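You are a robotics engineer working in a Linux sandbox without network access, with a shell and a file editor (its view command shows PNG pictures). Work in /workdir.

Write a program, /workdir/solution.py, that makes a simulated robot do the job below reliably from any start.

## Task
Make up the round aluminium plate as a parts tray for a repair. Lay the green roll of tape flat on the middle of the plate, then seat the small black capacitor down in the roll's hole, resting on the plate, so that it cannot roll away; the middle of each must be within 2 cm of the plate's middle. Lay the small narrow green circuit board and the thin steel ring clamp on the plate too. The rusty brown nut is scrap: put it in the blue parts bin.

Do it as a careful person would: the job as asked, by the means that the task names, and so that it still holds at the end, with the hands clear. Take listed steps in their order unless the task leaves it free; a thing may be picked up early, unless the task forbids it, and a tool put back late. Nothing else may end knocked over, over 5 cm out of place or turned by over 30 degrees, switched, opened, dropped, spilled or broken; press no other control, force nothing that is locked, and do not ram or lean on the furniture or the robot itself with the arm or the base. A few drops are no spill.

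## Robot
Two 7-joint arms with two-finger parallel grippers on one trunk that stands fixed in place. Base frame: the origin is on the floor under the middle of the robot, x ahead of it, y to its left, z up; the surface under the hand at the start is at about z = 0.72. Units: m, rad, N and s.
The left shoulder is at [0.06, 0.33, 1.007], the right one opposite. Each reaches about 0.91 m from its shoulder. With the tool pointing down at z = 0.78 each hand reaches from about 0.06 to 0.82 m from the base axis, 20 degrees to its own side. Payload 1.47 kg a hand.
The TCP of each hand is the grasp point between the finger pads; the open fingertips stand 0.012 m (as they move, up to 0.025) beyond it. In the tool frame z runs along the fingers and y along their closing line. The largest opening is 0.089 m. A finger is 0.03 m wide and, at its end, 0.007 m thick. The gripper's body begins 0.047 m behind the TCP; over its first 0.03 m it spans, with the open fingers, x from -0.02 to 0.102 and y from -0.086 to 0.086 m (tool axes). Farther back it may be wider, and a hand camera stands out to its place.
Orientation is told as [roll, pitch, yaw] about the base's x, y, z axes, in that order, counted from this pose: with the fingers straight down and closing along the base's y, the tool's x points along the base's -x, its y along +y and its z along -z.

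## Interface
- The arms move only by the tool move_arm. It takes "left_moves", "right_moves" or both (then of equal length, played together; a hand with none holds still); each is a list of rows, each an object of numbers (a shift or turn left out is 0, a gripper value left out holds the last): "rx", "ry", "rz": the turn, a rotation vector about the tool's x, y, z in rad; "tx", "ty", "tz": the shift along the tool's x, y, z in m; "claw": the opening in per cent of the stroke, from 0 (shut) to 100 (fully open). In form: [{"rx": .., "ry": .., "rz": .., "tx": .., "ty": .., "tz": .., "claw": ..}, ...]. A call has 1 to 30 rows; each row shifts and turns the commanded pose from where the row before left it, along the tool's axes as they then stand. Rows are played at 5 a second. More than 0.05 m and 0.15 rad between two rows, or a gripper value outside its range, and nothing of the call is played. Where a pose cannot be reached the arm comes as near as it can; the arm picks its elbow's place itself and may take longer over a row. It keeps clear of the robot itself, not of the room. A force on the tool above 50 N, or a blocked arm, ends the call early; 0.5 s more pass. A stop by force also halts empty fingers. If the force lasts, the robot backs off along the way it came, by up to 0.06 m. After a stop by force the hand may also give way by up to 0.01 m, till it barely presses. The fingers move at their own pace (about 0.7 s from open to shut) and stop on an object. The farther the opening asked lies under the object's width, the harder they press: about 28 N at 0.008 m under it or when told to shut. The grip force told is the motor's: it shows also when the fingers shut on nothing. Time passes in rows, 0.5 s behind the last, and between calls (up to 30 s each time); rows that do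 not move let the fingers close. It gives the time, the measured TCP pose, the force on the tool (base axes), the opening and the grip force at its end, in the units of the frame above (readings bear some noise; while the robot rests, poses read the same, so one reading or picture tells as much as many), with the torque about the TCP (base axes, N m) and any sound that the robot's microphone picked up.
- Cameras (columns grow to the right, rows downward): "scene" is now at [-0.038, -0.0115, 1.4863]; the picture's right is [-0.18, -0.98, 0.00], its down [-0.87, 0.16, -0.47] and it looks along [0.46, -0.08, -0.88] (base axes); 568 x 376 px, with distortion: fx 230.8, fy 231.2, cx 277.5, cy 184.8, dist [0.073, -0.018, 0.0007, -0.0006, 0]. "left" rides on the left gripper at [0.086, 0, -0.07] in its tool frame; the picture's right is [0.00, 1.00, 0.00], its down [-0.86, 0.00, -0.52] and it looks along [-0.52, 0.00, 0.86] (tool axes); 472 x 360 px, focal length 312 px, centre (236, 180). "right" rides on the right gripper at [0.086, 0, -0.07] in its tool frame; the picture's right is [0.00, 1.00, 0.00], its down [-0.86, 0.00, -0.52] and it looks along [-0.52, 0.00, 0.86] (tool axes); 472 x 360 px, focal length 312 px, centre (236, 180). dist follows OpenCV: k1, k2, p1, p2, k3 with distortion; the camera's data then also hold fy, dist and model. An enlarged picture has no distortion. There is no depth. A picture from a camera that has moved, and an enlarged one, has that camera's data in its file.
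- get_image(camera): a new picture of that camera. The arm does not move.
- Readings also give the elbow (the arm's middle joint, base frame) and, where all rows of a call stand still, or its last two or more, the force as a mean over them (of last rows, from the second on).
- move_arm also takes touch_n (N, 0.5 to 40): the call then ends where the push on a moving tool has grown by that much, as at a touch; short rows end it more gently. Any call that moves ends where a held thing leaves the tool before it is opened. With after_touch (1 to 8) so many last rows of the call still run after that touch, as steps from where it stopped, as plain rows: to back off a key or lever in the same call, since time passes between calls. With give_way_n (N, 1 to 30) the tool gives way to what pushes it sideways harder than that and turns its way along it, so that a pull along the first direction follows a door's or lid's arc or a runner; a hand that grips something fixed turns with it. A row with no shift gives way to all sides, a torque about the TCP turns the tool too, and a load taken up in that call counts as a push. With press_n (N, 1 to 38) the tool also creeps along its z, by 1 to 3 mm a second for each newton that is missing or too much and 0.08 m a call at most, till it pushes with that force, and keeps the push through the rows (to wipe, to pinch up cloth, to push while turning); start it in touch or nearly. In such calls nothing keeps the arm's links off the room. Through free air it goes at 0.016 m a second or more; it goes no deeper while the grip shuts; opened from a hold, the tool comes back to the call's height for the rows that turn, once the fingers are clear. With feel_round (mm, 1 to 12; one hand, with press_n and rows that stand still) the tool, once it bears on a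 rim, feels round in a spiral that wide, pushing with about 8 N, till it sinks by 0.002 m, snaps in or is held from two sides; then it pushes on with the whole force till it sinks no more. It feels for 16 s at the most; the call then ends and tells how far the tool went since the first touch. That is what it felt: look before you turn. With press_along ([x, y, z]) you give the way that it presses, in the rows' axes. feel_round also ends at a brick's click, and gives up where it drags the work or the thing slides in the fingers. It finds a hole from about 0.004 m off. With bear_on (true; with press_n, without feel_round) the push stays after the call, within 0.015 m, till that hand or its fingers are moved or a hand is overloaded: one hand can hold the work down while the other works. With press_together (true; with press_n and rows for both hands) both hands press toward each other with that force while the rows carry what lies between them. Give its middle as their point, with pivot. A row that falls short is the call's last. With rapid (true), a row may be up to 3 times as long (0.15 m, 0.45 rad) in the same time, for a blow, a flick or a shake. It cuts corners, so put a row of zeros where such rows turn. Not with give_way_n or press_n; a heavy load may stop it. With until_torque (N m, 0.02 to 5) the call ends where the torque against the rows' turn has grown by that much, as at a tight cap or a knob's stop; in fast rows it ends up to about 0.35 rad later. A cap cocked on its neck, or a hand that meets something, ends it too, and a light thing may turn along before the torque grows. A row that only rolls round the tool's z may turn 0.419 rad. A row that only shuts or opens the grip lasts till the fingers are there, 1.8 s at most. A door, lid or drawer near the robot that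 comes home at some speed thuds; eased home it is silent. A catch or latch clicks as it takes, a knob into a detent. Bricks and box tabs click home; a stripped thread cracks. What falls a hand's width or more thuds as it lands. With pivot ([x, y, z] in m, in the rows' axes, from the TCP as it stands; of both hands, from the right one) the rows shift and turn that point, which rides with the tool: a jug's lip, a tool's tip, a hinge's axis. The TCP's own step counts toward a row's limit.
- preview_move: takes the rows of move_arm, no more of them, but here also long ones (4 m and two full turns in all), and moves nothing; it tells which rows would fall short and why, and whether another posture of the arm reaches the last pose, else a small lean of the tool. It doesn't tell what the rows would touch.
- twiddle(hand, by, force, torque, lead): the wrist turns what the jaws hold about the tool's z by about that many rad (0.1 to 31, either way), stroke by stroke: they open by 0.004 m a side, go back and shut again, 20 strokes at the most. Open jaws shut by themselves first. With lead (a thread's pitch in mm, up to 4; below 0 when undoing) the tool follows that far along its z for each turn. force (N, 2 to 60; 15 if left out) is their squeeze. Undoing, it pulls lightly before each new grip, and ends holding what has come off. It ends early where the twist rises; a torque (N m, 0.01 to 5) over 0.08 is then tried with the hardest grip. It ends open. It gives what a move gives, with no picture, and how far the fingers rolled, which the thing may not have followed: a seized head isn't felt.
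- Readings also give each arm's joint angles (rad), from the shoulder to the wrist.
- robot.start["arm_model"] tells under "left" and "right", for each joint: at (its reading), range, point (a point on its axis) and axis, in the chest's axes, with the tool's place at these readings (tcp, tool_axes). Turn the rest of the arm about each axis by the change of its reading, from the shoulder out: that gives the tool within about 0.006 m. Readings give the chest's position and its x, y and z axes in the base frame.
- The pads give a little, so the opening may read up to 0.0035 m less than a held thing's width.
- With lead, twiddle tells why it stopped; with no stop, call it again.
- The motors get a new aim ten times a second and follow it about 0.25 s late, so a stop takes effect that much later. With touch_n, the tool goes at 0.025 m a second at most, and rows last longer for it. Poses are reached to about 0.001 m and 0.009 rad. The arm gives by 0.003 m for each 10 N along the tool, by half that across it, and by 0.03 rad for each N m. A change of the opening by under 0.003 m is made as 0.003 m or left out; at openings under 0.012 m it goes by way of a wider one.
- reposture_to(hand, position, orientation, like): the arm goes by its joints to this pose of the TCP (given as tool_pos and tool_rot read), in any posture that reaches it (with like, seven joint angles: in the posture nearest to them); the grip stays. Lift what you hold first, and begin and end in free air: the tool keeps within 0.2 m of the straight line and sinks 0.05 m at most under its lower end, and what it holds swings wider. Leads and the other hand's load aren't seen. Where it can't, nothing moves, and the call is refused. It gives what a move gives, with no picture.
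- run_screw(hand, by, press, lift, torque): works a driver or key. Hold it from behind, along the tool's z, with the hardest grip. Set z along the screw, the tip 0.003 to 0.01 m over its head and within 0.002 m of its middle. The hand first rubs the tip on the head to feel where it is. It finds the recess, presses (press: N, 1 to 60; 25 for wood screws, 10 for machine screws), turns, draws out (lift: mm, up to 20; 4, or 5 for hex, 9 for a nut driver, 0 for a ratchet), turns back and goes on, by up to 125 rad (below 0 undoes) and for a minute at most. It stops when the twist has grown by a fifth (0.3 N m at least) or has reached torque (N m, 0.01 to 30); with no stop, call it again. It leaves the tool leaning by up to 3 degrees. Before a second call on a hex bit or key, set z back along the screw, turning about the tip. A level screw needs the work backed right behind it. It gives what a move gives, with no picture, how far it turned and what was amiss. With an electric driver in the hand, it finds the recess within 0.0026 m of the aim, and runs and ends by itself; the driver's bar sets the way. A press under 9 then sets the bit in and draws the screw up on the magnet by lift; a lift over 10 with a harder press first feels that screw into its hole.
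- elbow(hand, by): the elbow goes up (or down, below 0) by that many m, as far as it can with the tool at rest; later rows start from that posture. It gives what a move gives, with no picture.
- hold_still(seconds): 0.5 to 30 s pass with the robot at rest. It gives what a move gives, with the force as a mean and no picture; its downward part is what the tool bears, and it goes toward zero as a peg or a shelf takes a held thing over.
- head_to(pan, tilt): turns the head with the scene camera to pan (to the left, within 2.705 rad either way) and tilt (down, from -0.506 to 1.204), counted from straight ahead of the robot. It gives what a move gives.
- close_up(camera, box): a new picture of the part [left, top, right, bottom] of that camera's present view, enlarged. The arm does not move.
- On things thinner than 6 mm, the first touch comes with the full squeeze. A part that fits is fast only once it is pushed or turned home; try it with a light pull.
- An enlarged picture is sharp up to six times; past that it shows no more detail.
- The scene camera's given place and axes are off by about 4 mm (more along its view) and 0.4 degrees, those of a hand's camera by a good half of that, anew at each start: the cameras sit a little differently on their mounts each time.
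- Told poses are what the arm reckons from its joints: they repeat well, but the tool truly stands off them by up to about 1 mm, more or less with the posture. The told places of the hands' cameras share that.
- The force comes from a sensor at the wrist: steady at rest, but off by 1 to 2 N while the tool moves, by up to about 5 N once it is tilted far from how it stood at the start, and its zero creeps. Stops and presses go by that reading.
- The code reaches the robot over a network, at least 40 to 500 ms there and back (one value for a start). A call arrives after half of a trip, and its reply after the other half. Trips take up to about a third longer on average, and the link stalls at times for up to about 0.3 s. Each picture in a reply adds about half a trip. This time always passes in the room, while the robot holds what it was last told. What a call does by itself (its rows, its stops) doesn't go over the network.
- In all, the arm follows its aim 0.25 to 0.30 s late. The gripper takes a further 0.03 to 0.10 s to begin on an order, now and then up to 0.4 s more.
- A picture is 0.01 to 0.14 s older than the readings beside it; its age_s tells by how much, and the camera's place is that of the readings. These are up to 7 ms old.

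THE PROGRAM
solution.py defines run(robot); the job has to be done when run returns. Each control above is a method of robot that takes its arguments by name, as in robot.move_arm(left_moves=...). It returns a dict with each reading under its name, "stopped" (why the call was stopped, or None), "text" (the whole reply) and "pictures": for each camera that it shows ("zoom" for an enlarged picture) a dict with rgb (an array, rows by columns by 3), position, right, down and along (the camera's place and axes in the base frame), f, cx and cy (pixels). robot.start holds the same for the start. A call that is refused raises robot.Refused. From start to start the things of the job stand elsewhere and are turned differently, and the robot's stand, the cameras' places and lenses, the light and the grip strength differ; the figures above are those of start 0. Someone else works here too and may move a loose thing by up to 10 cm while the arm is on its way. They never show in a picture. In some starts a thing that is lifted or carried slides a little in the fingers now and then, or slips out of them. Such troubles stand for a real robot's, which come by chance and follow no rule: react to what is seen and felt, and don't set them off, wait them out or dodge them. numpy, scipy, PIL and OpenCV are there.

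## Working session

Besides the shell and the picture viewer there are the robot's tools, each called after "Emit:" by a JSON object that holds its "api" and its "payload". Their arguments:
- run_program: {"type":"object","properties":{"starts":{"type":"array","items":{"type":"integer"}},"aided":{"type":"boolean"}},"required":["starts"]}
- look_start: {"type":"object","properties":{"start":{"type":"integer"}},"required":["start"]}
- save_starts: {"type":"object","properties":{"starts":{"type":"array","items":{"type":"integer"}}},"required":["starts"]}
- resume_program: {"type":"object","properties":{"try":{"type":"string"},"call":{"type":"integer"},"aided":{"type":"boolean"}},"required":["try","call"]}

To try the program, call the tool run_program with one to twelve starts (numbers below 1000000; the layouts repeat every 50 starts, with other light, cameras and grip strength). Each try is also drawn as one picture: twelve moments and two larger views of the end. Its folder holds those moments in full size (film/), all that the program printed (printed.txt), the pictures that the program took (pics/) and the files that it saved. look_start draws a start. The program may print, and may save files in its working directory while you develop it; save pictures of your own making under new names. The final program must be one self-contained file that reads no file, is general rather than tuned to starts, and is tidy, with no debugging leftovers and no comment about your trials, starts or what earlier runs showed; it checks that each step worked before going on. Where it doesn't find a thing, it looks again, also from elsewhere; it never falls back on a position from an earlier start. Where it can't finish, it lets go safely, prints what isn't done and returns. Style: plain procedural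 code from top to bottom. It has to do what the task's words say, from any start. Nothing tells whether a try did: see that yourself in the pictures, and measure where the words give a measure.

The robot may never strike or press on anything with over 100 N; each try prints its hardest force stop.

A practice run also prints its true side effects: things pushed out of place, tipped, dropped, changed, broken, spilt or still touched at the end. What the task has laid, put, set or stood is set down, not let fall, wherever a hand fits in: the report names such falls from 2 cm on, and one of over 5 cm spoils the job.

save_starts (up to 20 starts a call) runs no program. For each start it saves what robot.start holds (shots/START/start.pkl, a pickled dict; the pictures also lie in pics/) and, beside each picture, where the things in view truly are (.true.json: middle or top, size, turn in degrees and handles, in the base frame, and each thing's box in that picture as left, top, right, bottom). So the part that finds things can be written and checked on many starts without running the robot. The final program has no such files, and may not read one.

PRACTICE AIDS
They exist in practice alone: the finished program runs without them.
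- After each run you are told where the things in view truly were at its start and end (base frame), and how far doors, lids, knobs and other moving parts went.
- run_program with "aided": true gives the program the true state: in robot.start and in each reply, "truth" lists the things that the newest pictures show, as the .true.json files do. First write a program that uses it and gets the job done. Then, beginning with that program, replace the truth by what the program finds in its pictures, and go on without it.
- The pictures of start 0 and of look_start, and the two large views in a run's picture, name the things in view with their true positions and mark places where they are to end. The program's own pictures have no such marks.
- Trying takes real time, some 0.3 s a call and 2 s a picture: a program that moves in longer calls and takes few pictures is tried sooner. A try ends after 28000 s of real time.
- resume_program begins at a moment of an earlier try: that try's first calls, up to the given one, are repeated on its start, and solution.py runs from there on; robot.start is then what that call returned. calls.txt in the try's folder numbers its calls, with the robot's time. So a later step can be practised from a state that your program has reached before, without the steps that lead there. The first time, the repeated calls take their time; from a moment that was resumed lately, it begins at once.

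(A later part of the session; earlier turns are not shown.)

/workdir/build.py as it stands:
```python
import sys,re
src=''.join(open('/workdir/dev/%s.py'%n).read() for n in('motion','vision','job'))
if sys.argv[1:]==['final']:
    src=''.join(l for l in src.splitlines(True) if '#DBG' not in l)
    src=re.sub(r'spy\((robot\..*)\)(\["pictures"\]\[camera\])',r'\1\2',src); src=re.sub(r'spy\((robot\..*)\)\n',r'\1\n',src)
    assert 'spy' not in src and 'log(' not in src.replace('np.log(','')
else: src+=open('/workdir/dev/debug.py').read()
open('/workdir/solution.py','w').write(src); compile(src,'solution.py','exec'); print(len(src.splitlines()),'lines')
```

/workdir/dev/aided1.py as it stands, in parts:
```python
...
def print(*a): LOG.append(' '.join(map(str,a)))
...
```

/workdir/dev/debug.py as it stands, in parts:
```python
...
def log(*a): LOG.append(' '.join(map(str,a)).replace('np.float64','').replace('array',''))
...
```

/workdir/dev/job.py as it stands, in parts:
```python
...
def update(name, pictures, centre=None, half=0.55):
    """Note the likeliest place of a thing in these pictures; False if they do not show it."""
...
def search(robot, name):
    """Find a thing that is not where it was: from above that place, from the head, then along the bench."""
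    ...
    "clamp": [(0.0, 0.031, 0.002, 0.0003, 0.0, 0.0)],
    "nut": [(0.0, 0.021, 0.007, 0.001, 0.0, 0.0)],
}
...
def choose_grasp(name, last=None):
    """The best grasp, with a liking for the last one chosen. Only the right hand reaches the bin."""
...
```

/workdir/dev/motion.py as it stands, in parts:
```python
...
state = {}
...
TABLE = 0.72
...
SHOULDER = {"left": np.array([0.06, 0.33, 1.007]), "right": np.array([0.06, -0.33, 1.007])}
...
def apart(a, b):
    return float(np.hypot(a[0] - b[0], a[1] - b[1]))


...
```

View /workdir/runs/009_start3/film.png

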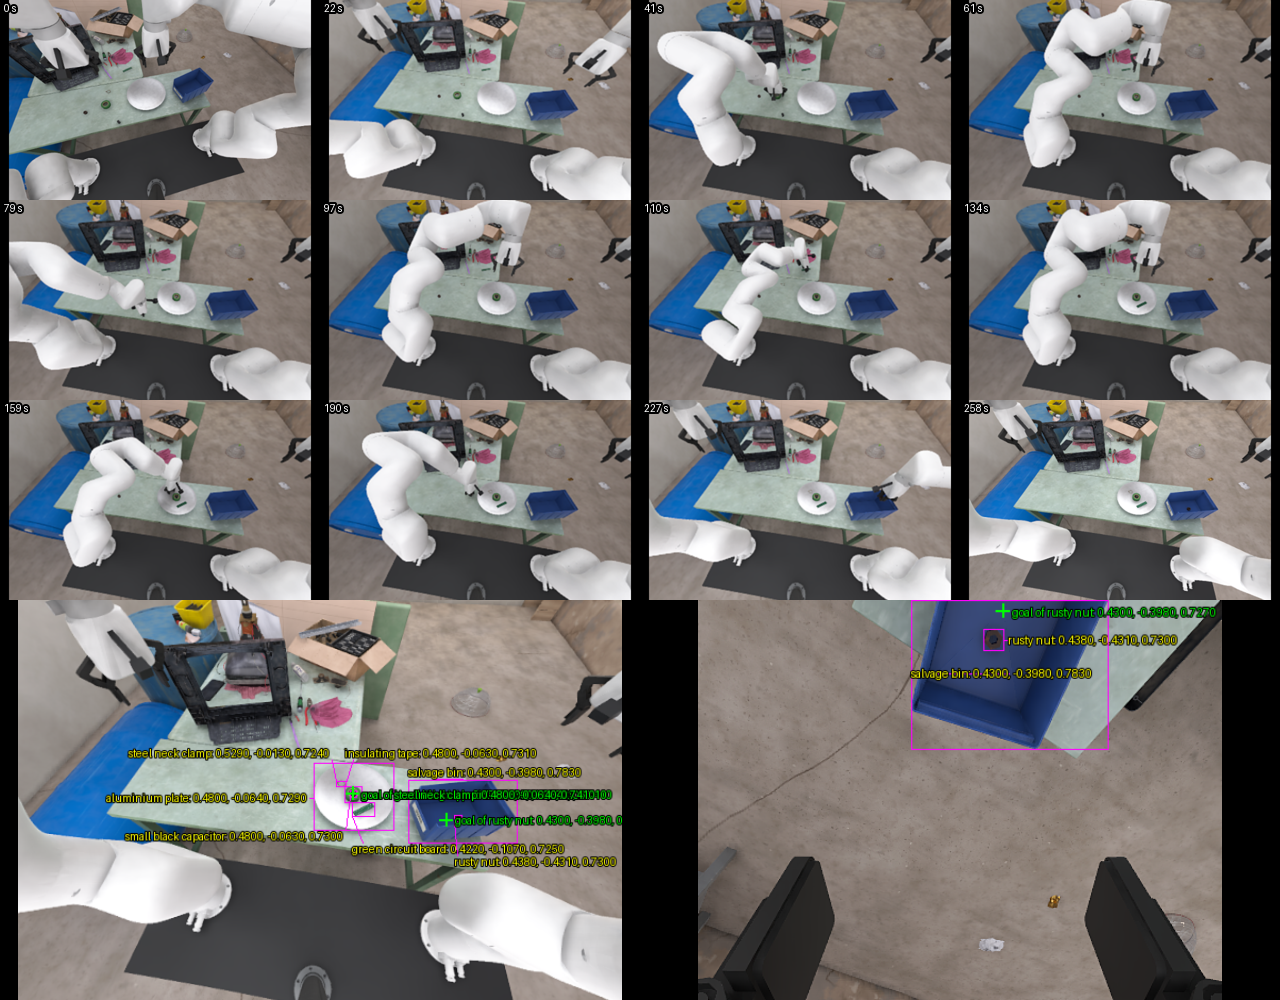

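```bash
cd /workdir && ls runs/009_start3 && du -sh runs/009_start3 && df -h . | tail -1 && sed -i 's|"nut": \[(0.0, 0.021, 0.007|"nut": [(np.pi / 6, 0.021, 0.007|' dev/job.py && python3 build.py && cat > odd.py <<'E'
import sys,glob,re
for run in sorted(glob.glob('/workdir/runs/'+sys.argv[1]+'*')):
    try: L=open(run+'/log.txt').read().splitlines()
    except FileNotFoundError: print(run,'no log'); continue
    print('==',run.split('/')[-1],L[-1][:60], 'tries',sum(' try ' in l for l in L))
    for i,l in enumerate(L):
        e=[float(x) for x in re.findall(r"\be(\d+\.\d)",l)]
        m=re.search(r'touch (\S+) mm',l); mv=re.search(r'moved (\S+) mm',l); c=re.search(r'cost (\S+)',l)
        bad=('!!' in l or 'MOVE' in l or 'FEEL' in l or 'search' in l or 'not seen' in l or 'refused' in l or 'no grasp' in l or 'Error' in l or 'File' in l
             or (e and max(e)>(25 if l.startswith('survey') else 4.5)) or (m and (m[1]=='None' or abs(float(m[1]))>2)) or (mv and float(mv[1])>2) or (c and float(c[1])>2.5)
             or re.search(r'try [3-9]',l) or re.search(r'^(tape|cap|board|clamp).* try 2',l))
        if bad: print('  ',l.strip()[:260])
E
python3 odd.py 009
```

```text
calls.txt
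data.pkl
film
film.png
log.txt
pics
printed.txt
solution.py
46M	runs/009_start3
/dev/vda        252G  2.2G   79G   3% /
1039 lines
== 009_start3 END ['board', 'capacitor', 'clamp', 'nut', 'tape'] t=258 {'l tries 6
```

Emit:
{"api": "run_program", "payload": {"starts": [0,6,7,8,11,13,15,16,19,31,33,12], "aided": true}}

```text
start 0: the program ran to its end; ended at 286 s after 139 calls; force stops 0; side effects: none; picture: runs/010_start0/film.png
truly, at the start (base frame, m): insulating tape middle [0.279, 0.39, 0.729], turned -156.0 degrees; aluminium plate middle [0.41, -0.02, 0.729], turned -90.0 degrees; small black capacitor middle [0.613, 0.186, 0.728], turned -14.0 degrees; green circuit board middle [0.491, 0.189, 0.723], turned -68.0 degrees; steel neck clamp middle [0.649, 0.029, 0.722], turned 67.0 degrees; rusty nut middle [0.476, 0.372, 0.726], turned -18.0 degrees; salvage bin middle [0.488, -0.319, 0.782], turned 177.0 degrees
truly, at the end (base frame, m): insulating tape middle [0.41, -0.019, 0.731], turned -156.0 degrees; aluminium plate middle [0.41, -0.02, 0.729], turned -90.0 degrees; small black capacitor middle [0.413, -0.019, 0.73], turned -12.0 degrees; green circuit board middle [0.344, -0.044, 0.725], turned -69.0 degrees; steel neck clamp middle [0.463, 0.019, 0.724], turned 67.0 degrees; rusty nut middle [0.487, -0.353, 0.73], turned -94.0 degrees; salvage bin middle [0.488, -0.319, 0.783], turned 177.0 degrees
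truly, parts that move: pliers handle turns from 0 (shut) to 32 (open) degrees: 0.1 at the start, 0.1 to 0.1 on the way, 0.1 at the end

start 6: the program ran to its end; ended at 226 s after 138 calls; force stops 0; side effects: none; picture: runs/010_start6/film.png
truly, at the start (base frame, m): insulating tape middle [0.35, 0.275, 0.729], turned -167.0 degrees; aluminium plate middle [0.41, -0.02, 0.729], turned -90.0 degrees; small black capacitor middle [0.248, 0.169, 0.728], turned -64.0 degrees; green circuit board middle [0.623, 0.108, 0.723], turned -148.0 degrees; steel neck clamp middle [0.594, 0.178, 0.722], turned -126.0 degrees; rusty nut middle [0.47, 0.368, 0.726], turned 42.0 degrees; salvage bin middle [0.358, -0.32, 0.782], turned 9.0 degrees; television front frame middle [0.717, 0.499, 0.884], turned -71.0 degrees; purple toothbrush middle [0.727, 0.275, 0.728], turned 24.0 degrees
truly, at the end (base frame, m): insulating tape middle [0.41, -0.021, 0.731], turned -167.0 degrees; aluminium plate middle [0.41, -0.02, 0.729], turned -90.0 degrees; small black capacitor middle [0.41, -0.024, 0.73], turned -64.0 degrees; green circuit board middle [0.373, 0.04, 0.725], turned -147.0 degrees; steel neck clamp middle [0.471, 0.017, 0.724], turned -126.0 degrees; rusty nut middle [0.362, -0.353, 0.73], turned -81.0 degrees; salvage bin middle [0.358, -0.32, 0.783], turned 9.0 degrees
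truly, parts that move: pliers handle turns from 0 (shut) to 32 (open) degrees: 0.1 at the start, 0.1 to 0.1 on the way, 0.1 at the end

start 7: the program ran to its end; ended at 231 s after 137 calls; force stops 0; side effects: none; picture: runs/010_start7/film.png
truly, at the start (base frame, m): insulating tape middle [0.316, 0.352, 0.729], turned 33.0 degrees; aluminium plate middle [0.46, 0.03, 0.729], turned -90.0 degrees; small black capacitor middle [0.594, 0.35, 0.728], turned -67.0 degrees; green circuit board middle [0.691, 0.234, 0.723], turned 28.0 degrees; steel neck clamp middle [0.443, 0.336, 0.722], turned 141.0 degrees; rusty nut middle [0.404, 0.456, 0.726], turned 178.0 degrees; salvage bin middle [0.558, -0.28, 0.782], turned 92.0 degrees
truly, at the end (base frame, m): insulating tape middle [0.459, 0.031, 0.731], turned 39.0 degrees; aluminium plate middle [0.46, 0.03, 0.729], turned -90.0 degrees; small black capacitor middle [0.458, 0.031, 0.73], turned -68.0 degrees; green circuit board middle [0.428, 0.091, 0.725], turned 28.0 degrees; steel neck clamp middle [0.488, -0.033, 0.724], turned 141.0 degrees; rusty nut middle [0.521, -0.281, 0.73], turned 2.0 degrees; salvage bin middle [0.558, -0.28, 0.783], turned 92.0 degrees
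truly, parts that move: pliers handle turns from 0 (shut) to 32 (open) degrees: 0.1 at the start, 0.1 to 0.1 on the way, 0.1 at the end

start 8: the program ran to its end; ended at 199 s after 125 calls; force stops 0; side effects: none; picture: runs/010_start8/film.png
truly, at the start (base frame, m): insulating tape middle [0.349, 0.233, 0.729], turned -10.0 degrees; aluminium plate middle [0.41, -0.07, 0.729], turned -90.0 degrees; small black capacitor middle [0.487, 0.277, 0.728], turned 32.0 degrees; green circuit board middle [0.735, 0.034, 0.723], turned -54.0 degrees; steel neck clamp middle [0.567, 0.182, 0.722], turned -5.0 degrees; rusty nut middle [0.311, 0.312, 0.726], turned 63.0 degrees; salvage bin middle [0.344, -0.334, 0.782], turned 77.0 degrees
truly, at the end (base frame, m): insulating tape middle [0.412, -0.069, 0.731], turned -10.0 degrees; aluminium plate middle [0.41, -0.07, 0.729], turned -90.0 degrees; small black capacitor middle [0.415, -0.066, 0.73], turned 24.0 degrees; green circuit board middle [0.353, -0.11, 0.725], turned -54.0 degrees; steel neck clamp middle [0.476, -0.069, 0.724], turned 0.0 degrees; rusty nut middle [0.307, -0.325, 0.73], turned -132.0 degrees; salvage bin middle [0.344, -0.334, 0.783], turned 77.0 degrees
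truly, parts that move: pliers handle turns from 0 (shut) to 32 (open) degrees: 0.1 at the start, 0.1 to 0.1 on the way, 0.1 at the end

start 11: the program ran to its end; ended at 255 s after 144 calls; force stops 0; side effects: none; picture: runs/010_start11/film.png
truly, at the start (base frame, m): insulating tape middle [0.438, 0.379, 0.729], turned 49.0 degrees; aluminium plate middle [0.432, 0.03, 0.729], turned -91.0 degrees; small black capacitor middle [0.298, 0.374, 0.728], turned 151.0 degrees; green circuit board middle [0.791, 0.037, 0.723], turned -6.0 degrees; steel neck clamp middle [0.653, 0.24, 0.722], turned 131.0 degrees; rusty nut middle [0.539, 0.326, 0.726], turned 159.0 degrees; salvage bin middle [0.466, -0.233, 0.782], turned -87.0 degrees; television front frame middle [0.717, 0.549, 0.884], turned -71.0 degrees; purple toothbrush middle [0.727, 0.325, 0.728], turned 24.0 degrees
truly, at the end (base frame, m): insulating tape middle [0.432, 0.029, 0.731], turned 49.0 degrees; aluminium plate middle [0.432, 0.03, 0.729], turned -91.0 degrees; small black capacitor middle [0.432, 0.028, 0.73], turned 152.0 degrees; green circuit board middle [0.423, -0.04, 0.725], turned -6.0 degrees; steel neck clamp middle [0.426, 0.097, 0.724], turned 131.0 degrees; rusty nut middle [0.43, -0.234, 0.73], turned 3.0 degrees; salvage bin middle [0.466, -0.233, 0.783], turned -87.0 degrees
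truly, parts that move: television volume down key slides from 0 (shut) to 2 (open) mm: -0 at the start, -0 to -0 on the way, -0 at the end; pliers handle turns from 0 (shut) to 32 (open) degrees: 0.1 at the start, 0.1 to 0.1 on the way, 0.1 at the end

start 13: the program ran to its end; ended at 246 s after 135 calls; force stops 0; side effects: none; picture: runs/010_start13/film.png
truly, at the start (base frame, m): insulating tape middle [0.31, 0.391, 0.729], turned -102.0 degrees; aluminium plate middle [0.396, -0.032, 0.729], turned 4.0 degrees; small black capacitor middle [0.308, 0.23, 0.728], turned -13.0 degrees; green circuit board middle [0.673, 0.034, 0.723], turned 153.0 degrees; steel neck clamp middle [0.421, 0.249, 0.722], turned -112.0 degrees; rusty nut middle [0.586, 0.143, 0.726], turned -118.0 degrees; salvage bin middle [0.321, -0.335, 0.782], turned -167.0 degrees
truly, at the end (base frame, m): insulating tape middle [0.396, -0.031, 0.731], turned -103.0 degrees; aluminium plate middle [0.396, -0.032, 0.729], turned 4.0 degrees; small black capacitor middle [0.397, -0.031, 0.73], turned -12.0 degrees; green circuit board middle [0.365, -0.095, 0.725], turned 153.0 degrees; steel neck clamp middle [0.451, 0.013, 0.724], turned -113.0 degrees; rusty nut middle [0.329, -0.369, 0.73], turned -77.0 degrees; salvage bin middle [0.321, -0.335, 0.783], turned -167.0 degrees
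truly, parts that move: pliers handle turns from 0 (shut) to 32 (open) degrees: 0.1 at the start, 0.1 to 0.1 on the way, 0.1 at the end

start 15: the program ran to its end; ended at 233 s after 145 calls; force stops 0; side effects: none; picture: runs/010_start15/film.png
truly, at the start (base frame, m): insulating tape middle [0.252, 0.257, 0.729], turned 122.0 degrees; aluminium plate middle [0.41, -0.02, 0.729], turned -90.0 degrees; small black capacitor middle [0.327, 0.286, 0.728], turned 179.0 degrees; green circuit board middle [0.693, 0.036, 0.723], turned -136.0 degrees; steel neck clamp middle [0.471, 0.23, 0.722], turned -115.0 degrees; rusty nut middle [0.446, 0.323, 0.726], turned -51.0 degrees; salvage bin middle [0.329, -0.34, 0.782], turned -6.0 degrees
truly, at the end (base frame, m): insulating tape middle [0.41, -0.021, 0.731], turned 122.0 degrees; aluminium plate middle [0.41, -0.02, 0.729], turned -90.0 degrees; small black capacitor middle [0.413, -0.021, 0.73], turned 179.0 degrees; green circuit board middle [0.362, 0.03, 0.725], turned -136.0 degrees; steel neck clamp middle [0.466, 0.023, 0.724], turned -115.0 degrees; rusty nut middle [0.324, -0.376, 0.73], turned -156.0 degrees; salvage bin middle [0.329, -0.34, 0.783], turned -6.0 degrees
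truly, parts that move: pliers handle turns from 0 (shut) to 32 (open) degrees: 0.1 at the start, 0.1 to 0.1 on the way, 0.1 at the end

start 16: the program ran to its end; ended at 257 s after 139 calls; force stops 0; side effects: none; picture: runs/010_start16/film.png
truly, at the start (base frame, m): insulating tape middle [0.312, 0.34, 0.729], turned 130.0 degrees; aluminium plate middle [0.396, -0.011, 0.729], turned -3.0 degrees; small black capacitor middle [0.645, 0.123, 0.728], turned -10.0 degrees; green circuit board middle [0.791, 0.026, 0.723], turned 110.0 degrees; steel neck clamp middle [0.466, 0.235, 0.722], turned -37.0 degrees; rusty nut middle [0.456, 0.431, 0.726], turned -119.0 degrees; salvage bin middle [0.418, -0.334, 0.782], turned 22.0 degrees
truly, at the end (base frame, m): insulating tape middle [0.394, -0.011, 0.731], turned 129.0 degrees; aluminium plate middle [0.396, -0.011, 0.729], turned -3.0 degrees; small black capacitor middle [0.395, -0.011, 0.73], turned -27.0 degrees; green circuit board middle [0.352, -0.067, 0.725], turned 134.0 degrees; steel neck clamp middle [0.368, 0.052, 0.724], turned -37.0 degrees; rusty nut middle [0.43, -0.367, 0.73], turned 173.0 degrees; salvage bin middle [0.418, -0.334, 0.783], turned 22.0 degrees
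truly, parts that move: pliers handle turns from 0 (shut) to 32 (open) degrees: 0.1 at the start, 0.1 to 0.1 on the way, 0.1 at the end

start 19: the program ran to its end; ended at 238 s after 138 calls; force stops 0; side effects: none; picture: runs/010_start19/film.png
truly, at the start (base frame, m): insulating tape middle [0.575, 0.23, 0.729], turned 17.0 degrees; aluminium plate middle [0.51, -0.02, 0.729], turned -90.0 degrees; small black capacitor middle [0.335, 0.355, 0.728], turned -112.0 degrees; green circuit board middle [0.82, 0.052, 0.723], turned -158.0 degrees; steel neck clamp middle [0.652, 0.19, 0.722], turned 5.0 degrees; rusty nut middle [0.499, 0.339, 0.726], turned 11.0 degrees; salvage bin middle [0.526, -0.33, 0.782], turned -35.0 degrees
truly, at the end (base frame, m): insulating tape middle [0.508, -0.02, 0.731], turned 17.0 degrees; aluminium plate middle [0.51, -0.02, 0.729], turned -90.0 degrees; small black capacitor middle [0.51, -0.018, 0.73], turned -108.0 degrees; green circuit board middle [0.484, 0.046, 0.725], turned -158.0 degrees; steel neck clamp middle [0.574, -0.009, 0.724], turned -32.0 degrees; rusty nut middle [0.505, -0.355, 0.73], turned -125.0 degrees; salvage bin middle [0.526, -0.33, 0.783], turned -35.0 degrees
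truly, parts that move: pliers handle turns from 0 (shut) to 32 (open) degrees: 0.1 at the start, 0.1 to 0.1 on the way, 0.1 at the end

start 31: the program ran to its end; ended at 236 s after 150 calls; force stops 0; side effects: none; picture: runs/010_start31/film.png
truly, at the start (base frame, m): insulating tape middle [0.468, 0.226, 0.729], turned -2.0 degrees; aluminium plate middle [0.46, -0.02, 0.729], turned -90.0 degrees; small black capacitor middle [0.521, 0.388, 0.728], turned 62.0 degrees; green circuit board middle [0.649, 0.099, 0.723], turned -101.0 degrees; steel neck clamp middle [0.816, 0.127, 0.722], turned -83.0 degrees; rusty nut middle [0.594, 0.48, 0.726], turned 79.0 degrees; salvage bin middle [0.376, -0.325, 0.782], turned -149.0 degrees
truly, at the end (base frame, m): insulating tape middle [0.462, -0.023, 0.731], turned -3.0 degrees; aluminium plate middle [0.46, -0.02, 0.729], turned -90.0 degrees; small black capacitor middle [0.463, -0.021, 0.73], turned 59.0 degrees; green circuit board middle [0.392, -0.009, 0.725], turned -102.0 degrees; steel neck clamp middle [0.518, -0.053, 0.724], turned -80.0 degrees; rusty nut middle [0.395, -0.357, 0.73], turned 2.0 degrees; salvage bin middle [0.376, -0.325, 0.783], turned -149.0 degrees
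truly, parts that move: pliers handle turns from 0 (shut) to 32 (open) degrees: 0.1 at the start, 0.1 to 0.1 on the way, 0.1 at the end; television power key slides from 0 (shut) to 2 (open) mm: -0 at the start, -0 to -0 on the way, -0 at the end

start 33: the program ran to its end; ended at 197 s after 118 calls; force stops 0; side effects: none; picture: runs/010_start33/film.png
truly, at the start (base frame, m): insulating tape middle [0.546, 0.311, 0.729], turned -102.0 degrees; aluminium plate middle [0.46, 0.03, 0.729], turned -90.0 degrees; small black capacitor middle [0.472, 0.454, 0.728], turned 12.0 degrees; green circuit board middle [0.808, 0.056, 0.723], turned -98.0 degrees; steel neck clamp middle [0.748, 0.197, 0.722], turned -51.0 degrees; rusty nut middle [0.497, 0.214, 0.726], turned 162.0 degrees; salvage bin middle [0.517, -0.304, 0.782], turned -162.0 degrees
truly, at the end (base frame, m): insulating tape middle [0.459, 0.03, 0.731], turned -102.0 degrees; aluminium plate middle [0.46, 0.03, 0.729], turned -90.0 degrees; small black capacitor middle [0.459, 0.029, 0.73], turned 11.0 degrees; green circuit board middle [0.477, -0.039, 0.725], turned -150.0 degrees; steel neck clamp middle [0.395, 0.056, 0.724], turned -51.0 degrees; rusty nut middle [0.526, -0.337, 0.73], turned 109.0 degrees; salvage bin middle [0.517, -0.304, 0.783], turned -162.0 degrees
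truly, parts that move: pliers handle turns from 0 (shut) to 32 (open) degrees: 0.1 at the start, 0.1 to 0.1 on the way, 0.1 at the end; television power key slides from 0 (shut) to 2 (open) mm: -0 at the start, -0 to -0 on the way, -0 at the end

start 12: the program ran to its end; ended at 230 s after 141 calls; force stops 0; side effects: none; picture: runs/010_start12/film.png
truly, at the start (base frame, m): insulating tape middle [0.334, 0.237, 0.729], turned -125.0 degrees; aluminium plate middle [0.41, -0.02, 0.729], turned -90.0 degrees; small black capacitor middle [0.585, 0.018, 0.728], turned 86.0 degrees; green circuit board middle [0.741, 0.11, 0.723], turned -145.0 degrees; steel neck clamp middle [0.464, 0.217, 0.722], turned 129.0 degrees; rusty nut middle [0.493, 0.283, 0.726], turned 31.0 degrees; salvage bin middle [0.323, -0.364, 0.782], turned -77.0 degrees
truly, at the end (base frame, m): insulating tape middle [0.409, -0.019, 0.731], turned -125.0 degrees; aluminium plate middle [0.41, -0.02, 0.729], turned -90.0 degrees; small black capacitor middle [0.411, -0.016, 0.73], turned -52.0 degrees; green circuit board middle [0.435, -0.086, 0.725], turned -161.0 degrees; steel neck clamp middle [0.404, 0.044, 0.724], turned 130.0 degrees; rusty nut middle [0.289, -0.37, 0.73], turned -167.0 degrees; salvage bin middle [0.323, -0.364, 0.783], turned -77.0 degrees
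truly, parts that move: pliers handle turns from 0 (shut) to 32 (open) degrees: 0.1 at the start, 0.1 to 0.1 on the way, 0.1 at the end
```

```bash
cd /workdir && python3 odd.py 010
```

```text
== 010_start0 END ['board', 'capacitor', 'clamp', 'nut', 'tape'] t=286 {'l tries 6
   not seen tape
== 010_start11 END ['board', 'capacitor', 'clamp', 'nut', 'tape'] t=255 {'l tries 6
   not seen tape
== 010_start12 END ['board', 'capacitor', 'clamp', 'nut', 'tape'] t=230 {'l tries 6
   not seen capacitor
== 010_start13 END ['board', 'capacitor', 'clamp', 'nut', 'tape'] t=246 {'l tries 6
== 010_start15 END ['board', 'capacitor', 'clamp', 'nut', 'tape'] t=233 {'l tries 7
   MOVE right [0.409 0.176 0.779] 0.19 -0.0 got [0.4093 0.175  0.779 ] 0.18 -0.002 stopped in row 5 (right hand): the held thing left the tool; the commanded pose is now the measured one [0.799, 0.721, 0.208, 1.587, -0.185, 0.853, -2.25]
   !! grip failed 0.0121 stopped in row 5 (right hand): the held thing left the tool; the commanded pose is now the measured one
   !! LOST nut [0.4093 0.175  0.779 ] stopped in row 5 (right hand): the held thing left the tool; the commanded pose is now the measured one
   nut try 3 t=180
== 010_start16 END ['board', 'capacitor', 'clamp', 'nut', 'tape'] t=256 {'l tries 6
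   again tape 0.44 moved 68.2 mm 0.00 e0.3
== 010_start19 END ['board', 'capacitor', 'clamp', 'nut', 'tape'] t=238 {'l tries 6
   again clamp 0.60 moved 50.2 mm 0.00 e1.6
== 010_start31 END ['board', 'capacitor', 'clamp', 'nut', 'tape'] t=236 {'l tries 7
   MOVE left [ 0.46  -0.024  0.785] 2.66 0.0 got [0.5043 0.2687 0.7851] 2.66 0.0 stopped in row 5 (left hand): the held thing left the tool; the commanded pose is now the measured one [0.621, 0.278, -0.473, 2.321, 0.223, 0.583, -0.504]
   !! LOST capacitor [0.5043 0.2687 0.7851] stopped in row 5 (left hand): the held thing left the tool; the commanded pose is now the measured one
   capacitor try 2 t=71
== 010_start33 END ['board', 'capacitor', 'clamp', 'nut', 'tape'] t=197 {'l tries 5
   hover board 1.00 e1.1 ('left', 'yaw 3.67 lean 0.75 cost 4.23 open 0.063 w 0.020')
== 010_start6 END ['board', 'capacitor', 'clamp', 'nut', 'tape'] t=226 {'l tries 6
   again nut 0.50 moved 58.9 mm 0.06 e0.5
== 010_start7 END ['board', 'capacitor', 'clamp', 'nut', 'tape'] t=231 {'l tries 6
   again tape 0.40 moved 60.8 mm 0.00 e15.4
   FEEL stopped in row 1 (left hand): the held thing left the tool; the commanded pose is now the measured one
   lower tape touch 30.7 mm 0.0528
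   !! LOST tape [0.4593 0.0302 0.7766] stopped in row 1 (left hand): the held thing left the tool; the commanded pose is now the measured one
== 010_start8 END ['board', 'capacitor', 'clamp', 'nut', 'tape'] t=199 {'l tries 5
   again capacitor 0.60 moved 47.4 mm 0.01 e1.0
```

```bash
cd /workdir && for r in runs/010_*; do grep -H "truth:" $r/log.txt | grep -E "0\.7(2|3)[0-9]*\] tilt" | sed 's|runs/||;s|/log.txt||' ; done; grep -A4 "LOST cap" runs/010_start31/log.txt | cut -c1-150; cat > dev/feas.py <<'E'
import sys,time; sys.path.insert(0,'/workdir/dev')
log=print; keep=note=lambda *a:None; spy=lambda r:r
for n in('motion','vision','job'): exec(open('/workdir/dev/%s.py'%n).read())
view={'origin':np.zeros(2),'pitch':1.0,'seen':np.zeros((2,2),np.float32),'bare':np.zeros((2,2),np.float32)}
state.update(things={},done=set(),failed=[])
name=sys.argv[1]; y=float(sys.argv[2])
for x in eval(sys.argv[3]):
    row=[];t=time.time()
    for yaw in np.radians(range(0,180,15)):
        state['things']={name:dict(shape=name,xy=np.array([x,y]),yaw=yaw,floor=TABLE,view=view)}
        g=choose_grasp(name); row.append('  ---  ' if g is None else '%s%.2f/%.1f'%(g['hand'][0],g['lean'],g['cost']))
    print('%.2f d%.2f'%(x,apart([x,y],SHOULDER['left'])),' '.join(row),'%.1fs'%((time.time()-t)/12))
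E
python3 dev/feas.py board 0.03 "(0.78,0.81,0.84,0.87)"; python3 dev/feas.py capacitor 0.1 "(0.74,0.77,0.8)"
```

```text
010_start0:    (truth: tape moved [0.279, 0.39, 0.729] -> [0.324, 0.31, 0.729] tilt 0)
010_start11:    (truth: tape moved [0.438, 0.379, 0.729] -> [0.351, 0.349, 0.729] tilt 0)
010_start12:    (truth: capacitor moved [0.585, 0.018, 0.728] -> [0.676, 0.041, 0.728] tilt 82)
010_start15:    (truth: nut moved [0.41, 0.175, 0.726] -> [0.376, 0.179, 0.726] tilt 180)
010_start16:    (truth: tape moved [0.312, 0.34, 0.729] -> [0.381, 0.336, 0.729] tilt 0)
010_start19:    (truth: clamp moved [0.652, 0.19, 0.722] -> [0.701, 0.183, 0.723] tilt 0)
010_start19:    (truth: clamp moved [0.701, 0.183, 0.723] -> [0.727, 0.176, 0.722] tilt 0)
010_start31:    (truth: capacitor moved [0.521, 0.388, 0.728] -> [0.512, 0.329, 0.728] tilt 1)
010_start6:    (truth: nut moved [0.47, 0.368, 0.726] -> [0.524, 0.39, 0.726] tilt 0)
010_start6:    (truth: nut moved [0.524, 0.39, 0.726] -> [0.544, 0.4, 0.726] tilt 0)
010_start7:    (truth: tape moved [0.316, 0.352, 0.729] -> [0.361, 0.291, 0.729] tilt 0)
010_start7:    (truth: tape moved [0.361, 0.291, 0.729] -> [0.368, 0.282, 0.729] tilt 0)
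010_start7:    (truth: tape moved [0.368, 0.282, 0.729] -> [0.459, 0.031, 0.731] tilt 0)
010_start8:    (truth: capacitor moved [0.487, 0.277, 0.728] -> [0.531, 0.296, 0.728] tilt 20)
010_start8:    (truth: capacitor moved [0.531, 0.296, 0.728] -> [0.571, 0.314, 0.728] tilt 31)
  !! LOST capacitor [0.5043 0.2687 0.7851] stopped in row 5 (left hand): the held thing left the tool; the commanded pose is now the measured one
    (truth: capacitor moved [0.521, 0.388, 0.728] -> [0.512, 0.329, 0.728] tilt 1)
    hole black 0.00
  plate e3.5 {'tape': (0.96, 0.003, 'e3.2')} ['tape']
capacitor try 2 t=71
0.78 d0.78 l0.35/1.1 l0.45/1.3 l0.50/1.7 l0.50/2.2 l0.50/2.7 l0.50/3.2 l0.35/2.8 l0.35/2.3 l0.35/1.8 l0.35/1.2 l0.35/1.0 l0.35/1.0 0.1s
0.81 d0.81 l0.55/1.5 l0.65/1.7 l0.75/2.2 l0.75/2.7 l0.75/3.2 l0.75/3.7 l0.50/3.1 l0.50/2.6 l0.50/2.1 l0.50/1.5 l0.50/1.3 l0.50/1.3 0.1s
0.84 d0.84 l0.75/1.9 l0.80/2.2 l0.80/2.7 l0.80/3.3 l0.80/3.8 l0.85/4.6 l0.70/3.5 l0.70/3.0 l0.70/2.5 l0.70/1.9 l0.65/1.6 l0.65/1.6 0.1s
0.87 d0.86 l0.90/2.8 l0.90/3.3 l0.90/3.9 l0.90/4.4   ---     ---   l0.90/4.6 l0.90/4.1 l0.90/3.6 l0.90/3.0 l0.90/2.5 l0.85/2.4 0.1s
0.74 d0.72 l0.20/0.6 l0.15/0.5 l0.10/0.4 l0.10/0.5 l0.10/0.5 l0.10/0.5 l0.10/0.5 l0.10/0.6 l0.10/0.6 l0.15/0.7 l0.10/1.4 l0.10/1.4 0.0s
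0.77 d0.75 l0.20/1.6 l0.25/1.8 l0.25/0.7 l0.20/0.7 l0.20/0.7 l0.20/0.7 l0.20/0.7 l0.25/0.9 l0.30/1.0 l0.45/1.3 l0.20/1.6 l0.20/1.6 0.0s
0.80 d0.77 l0.35/1.9 l0.40/2.1 l0.50/2.3   ---   l0.35/1.0 l0.30/0.9 l0.35/1.0 l0.40/1.2 l0.50/1.4   ---   l0.35/1.9 l0.30/1.8 0.0s
```

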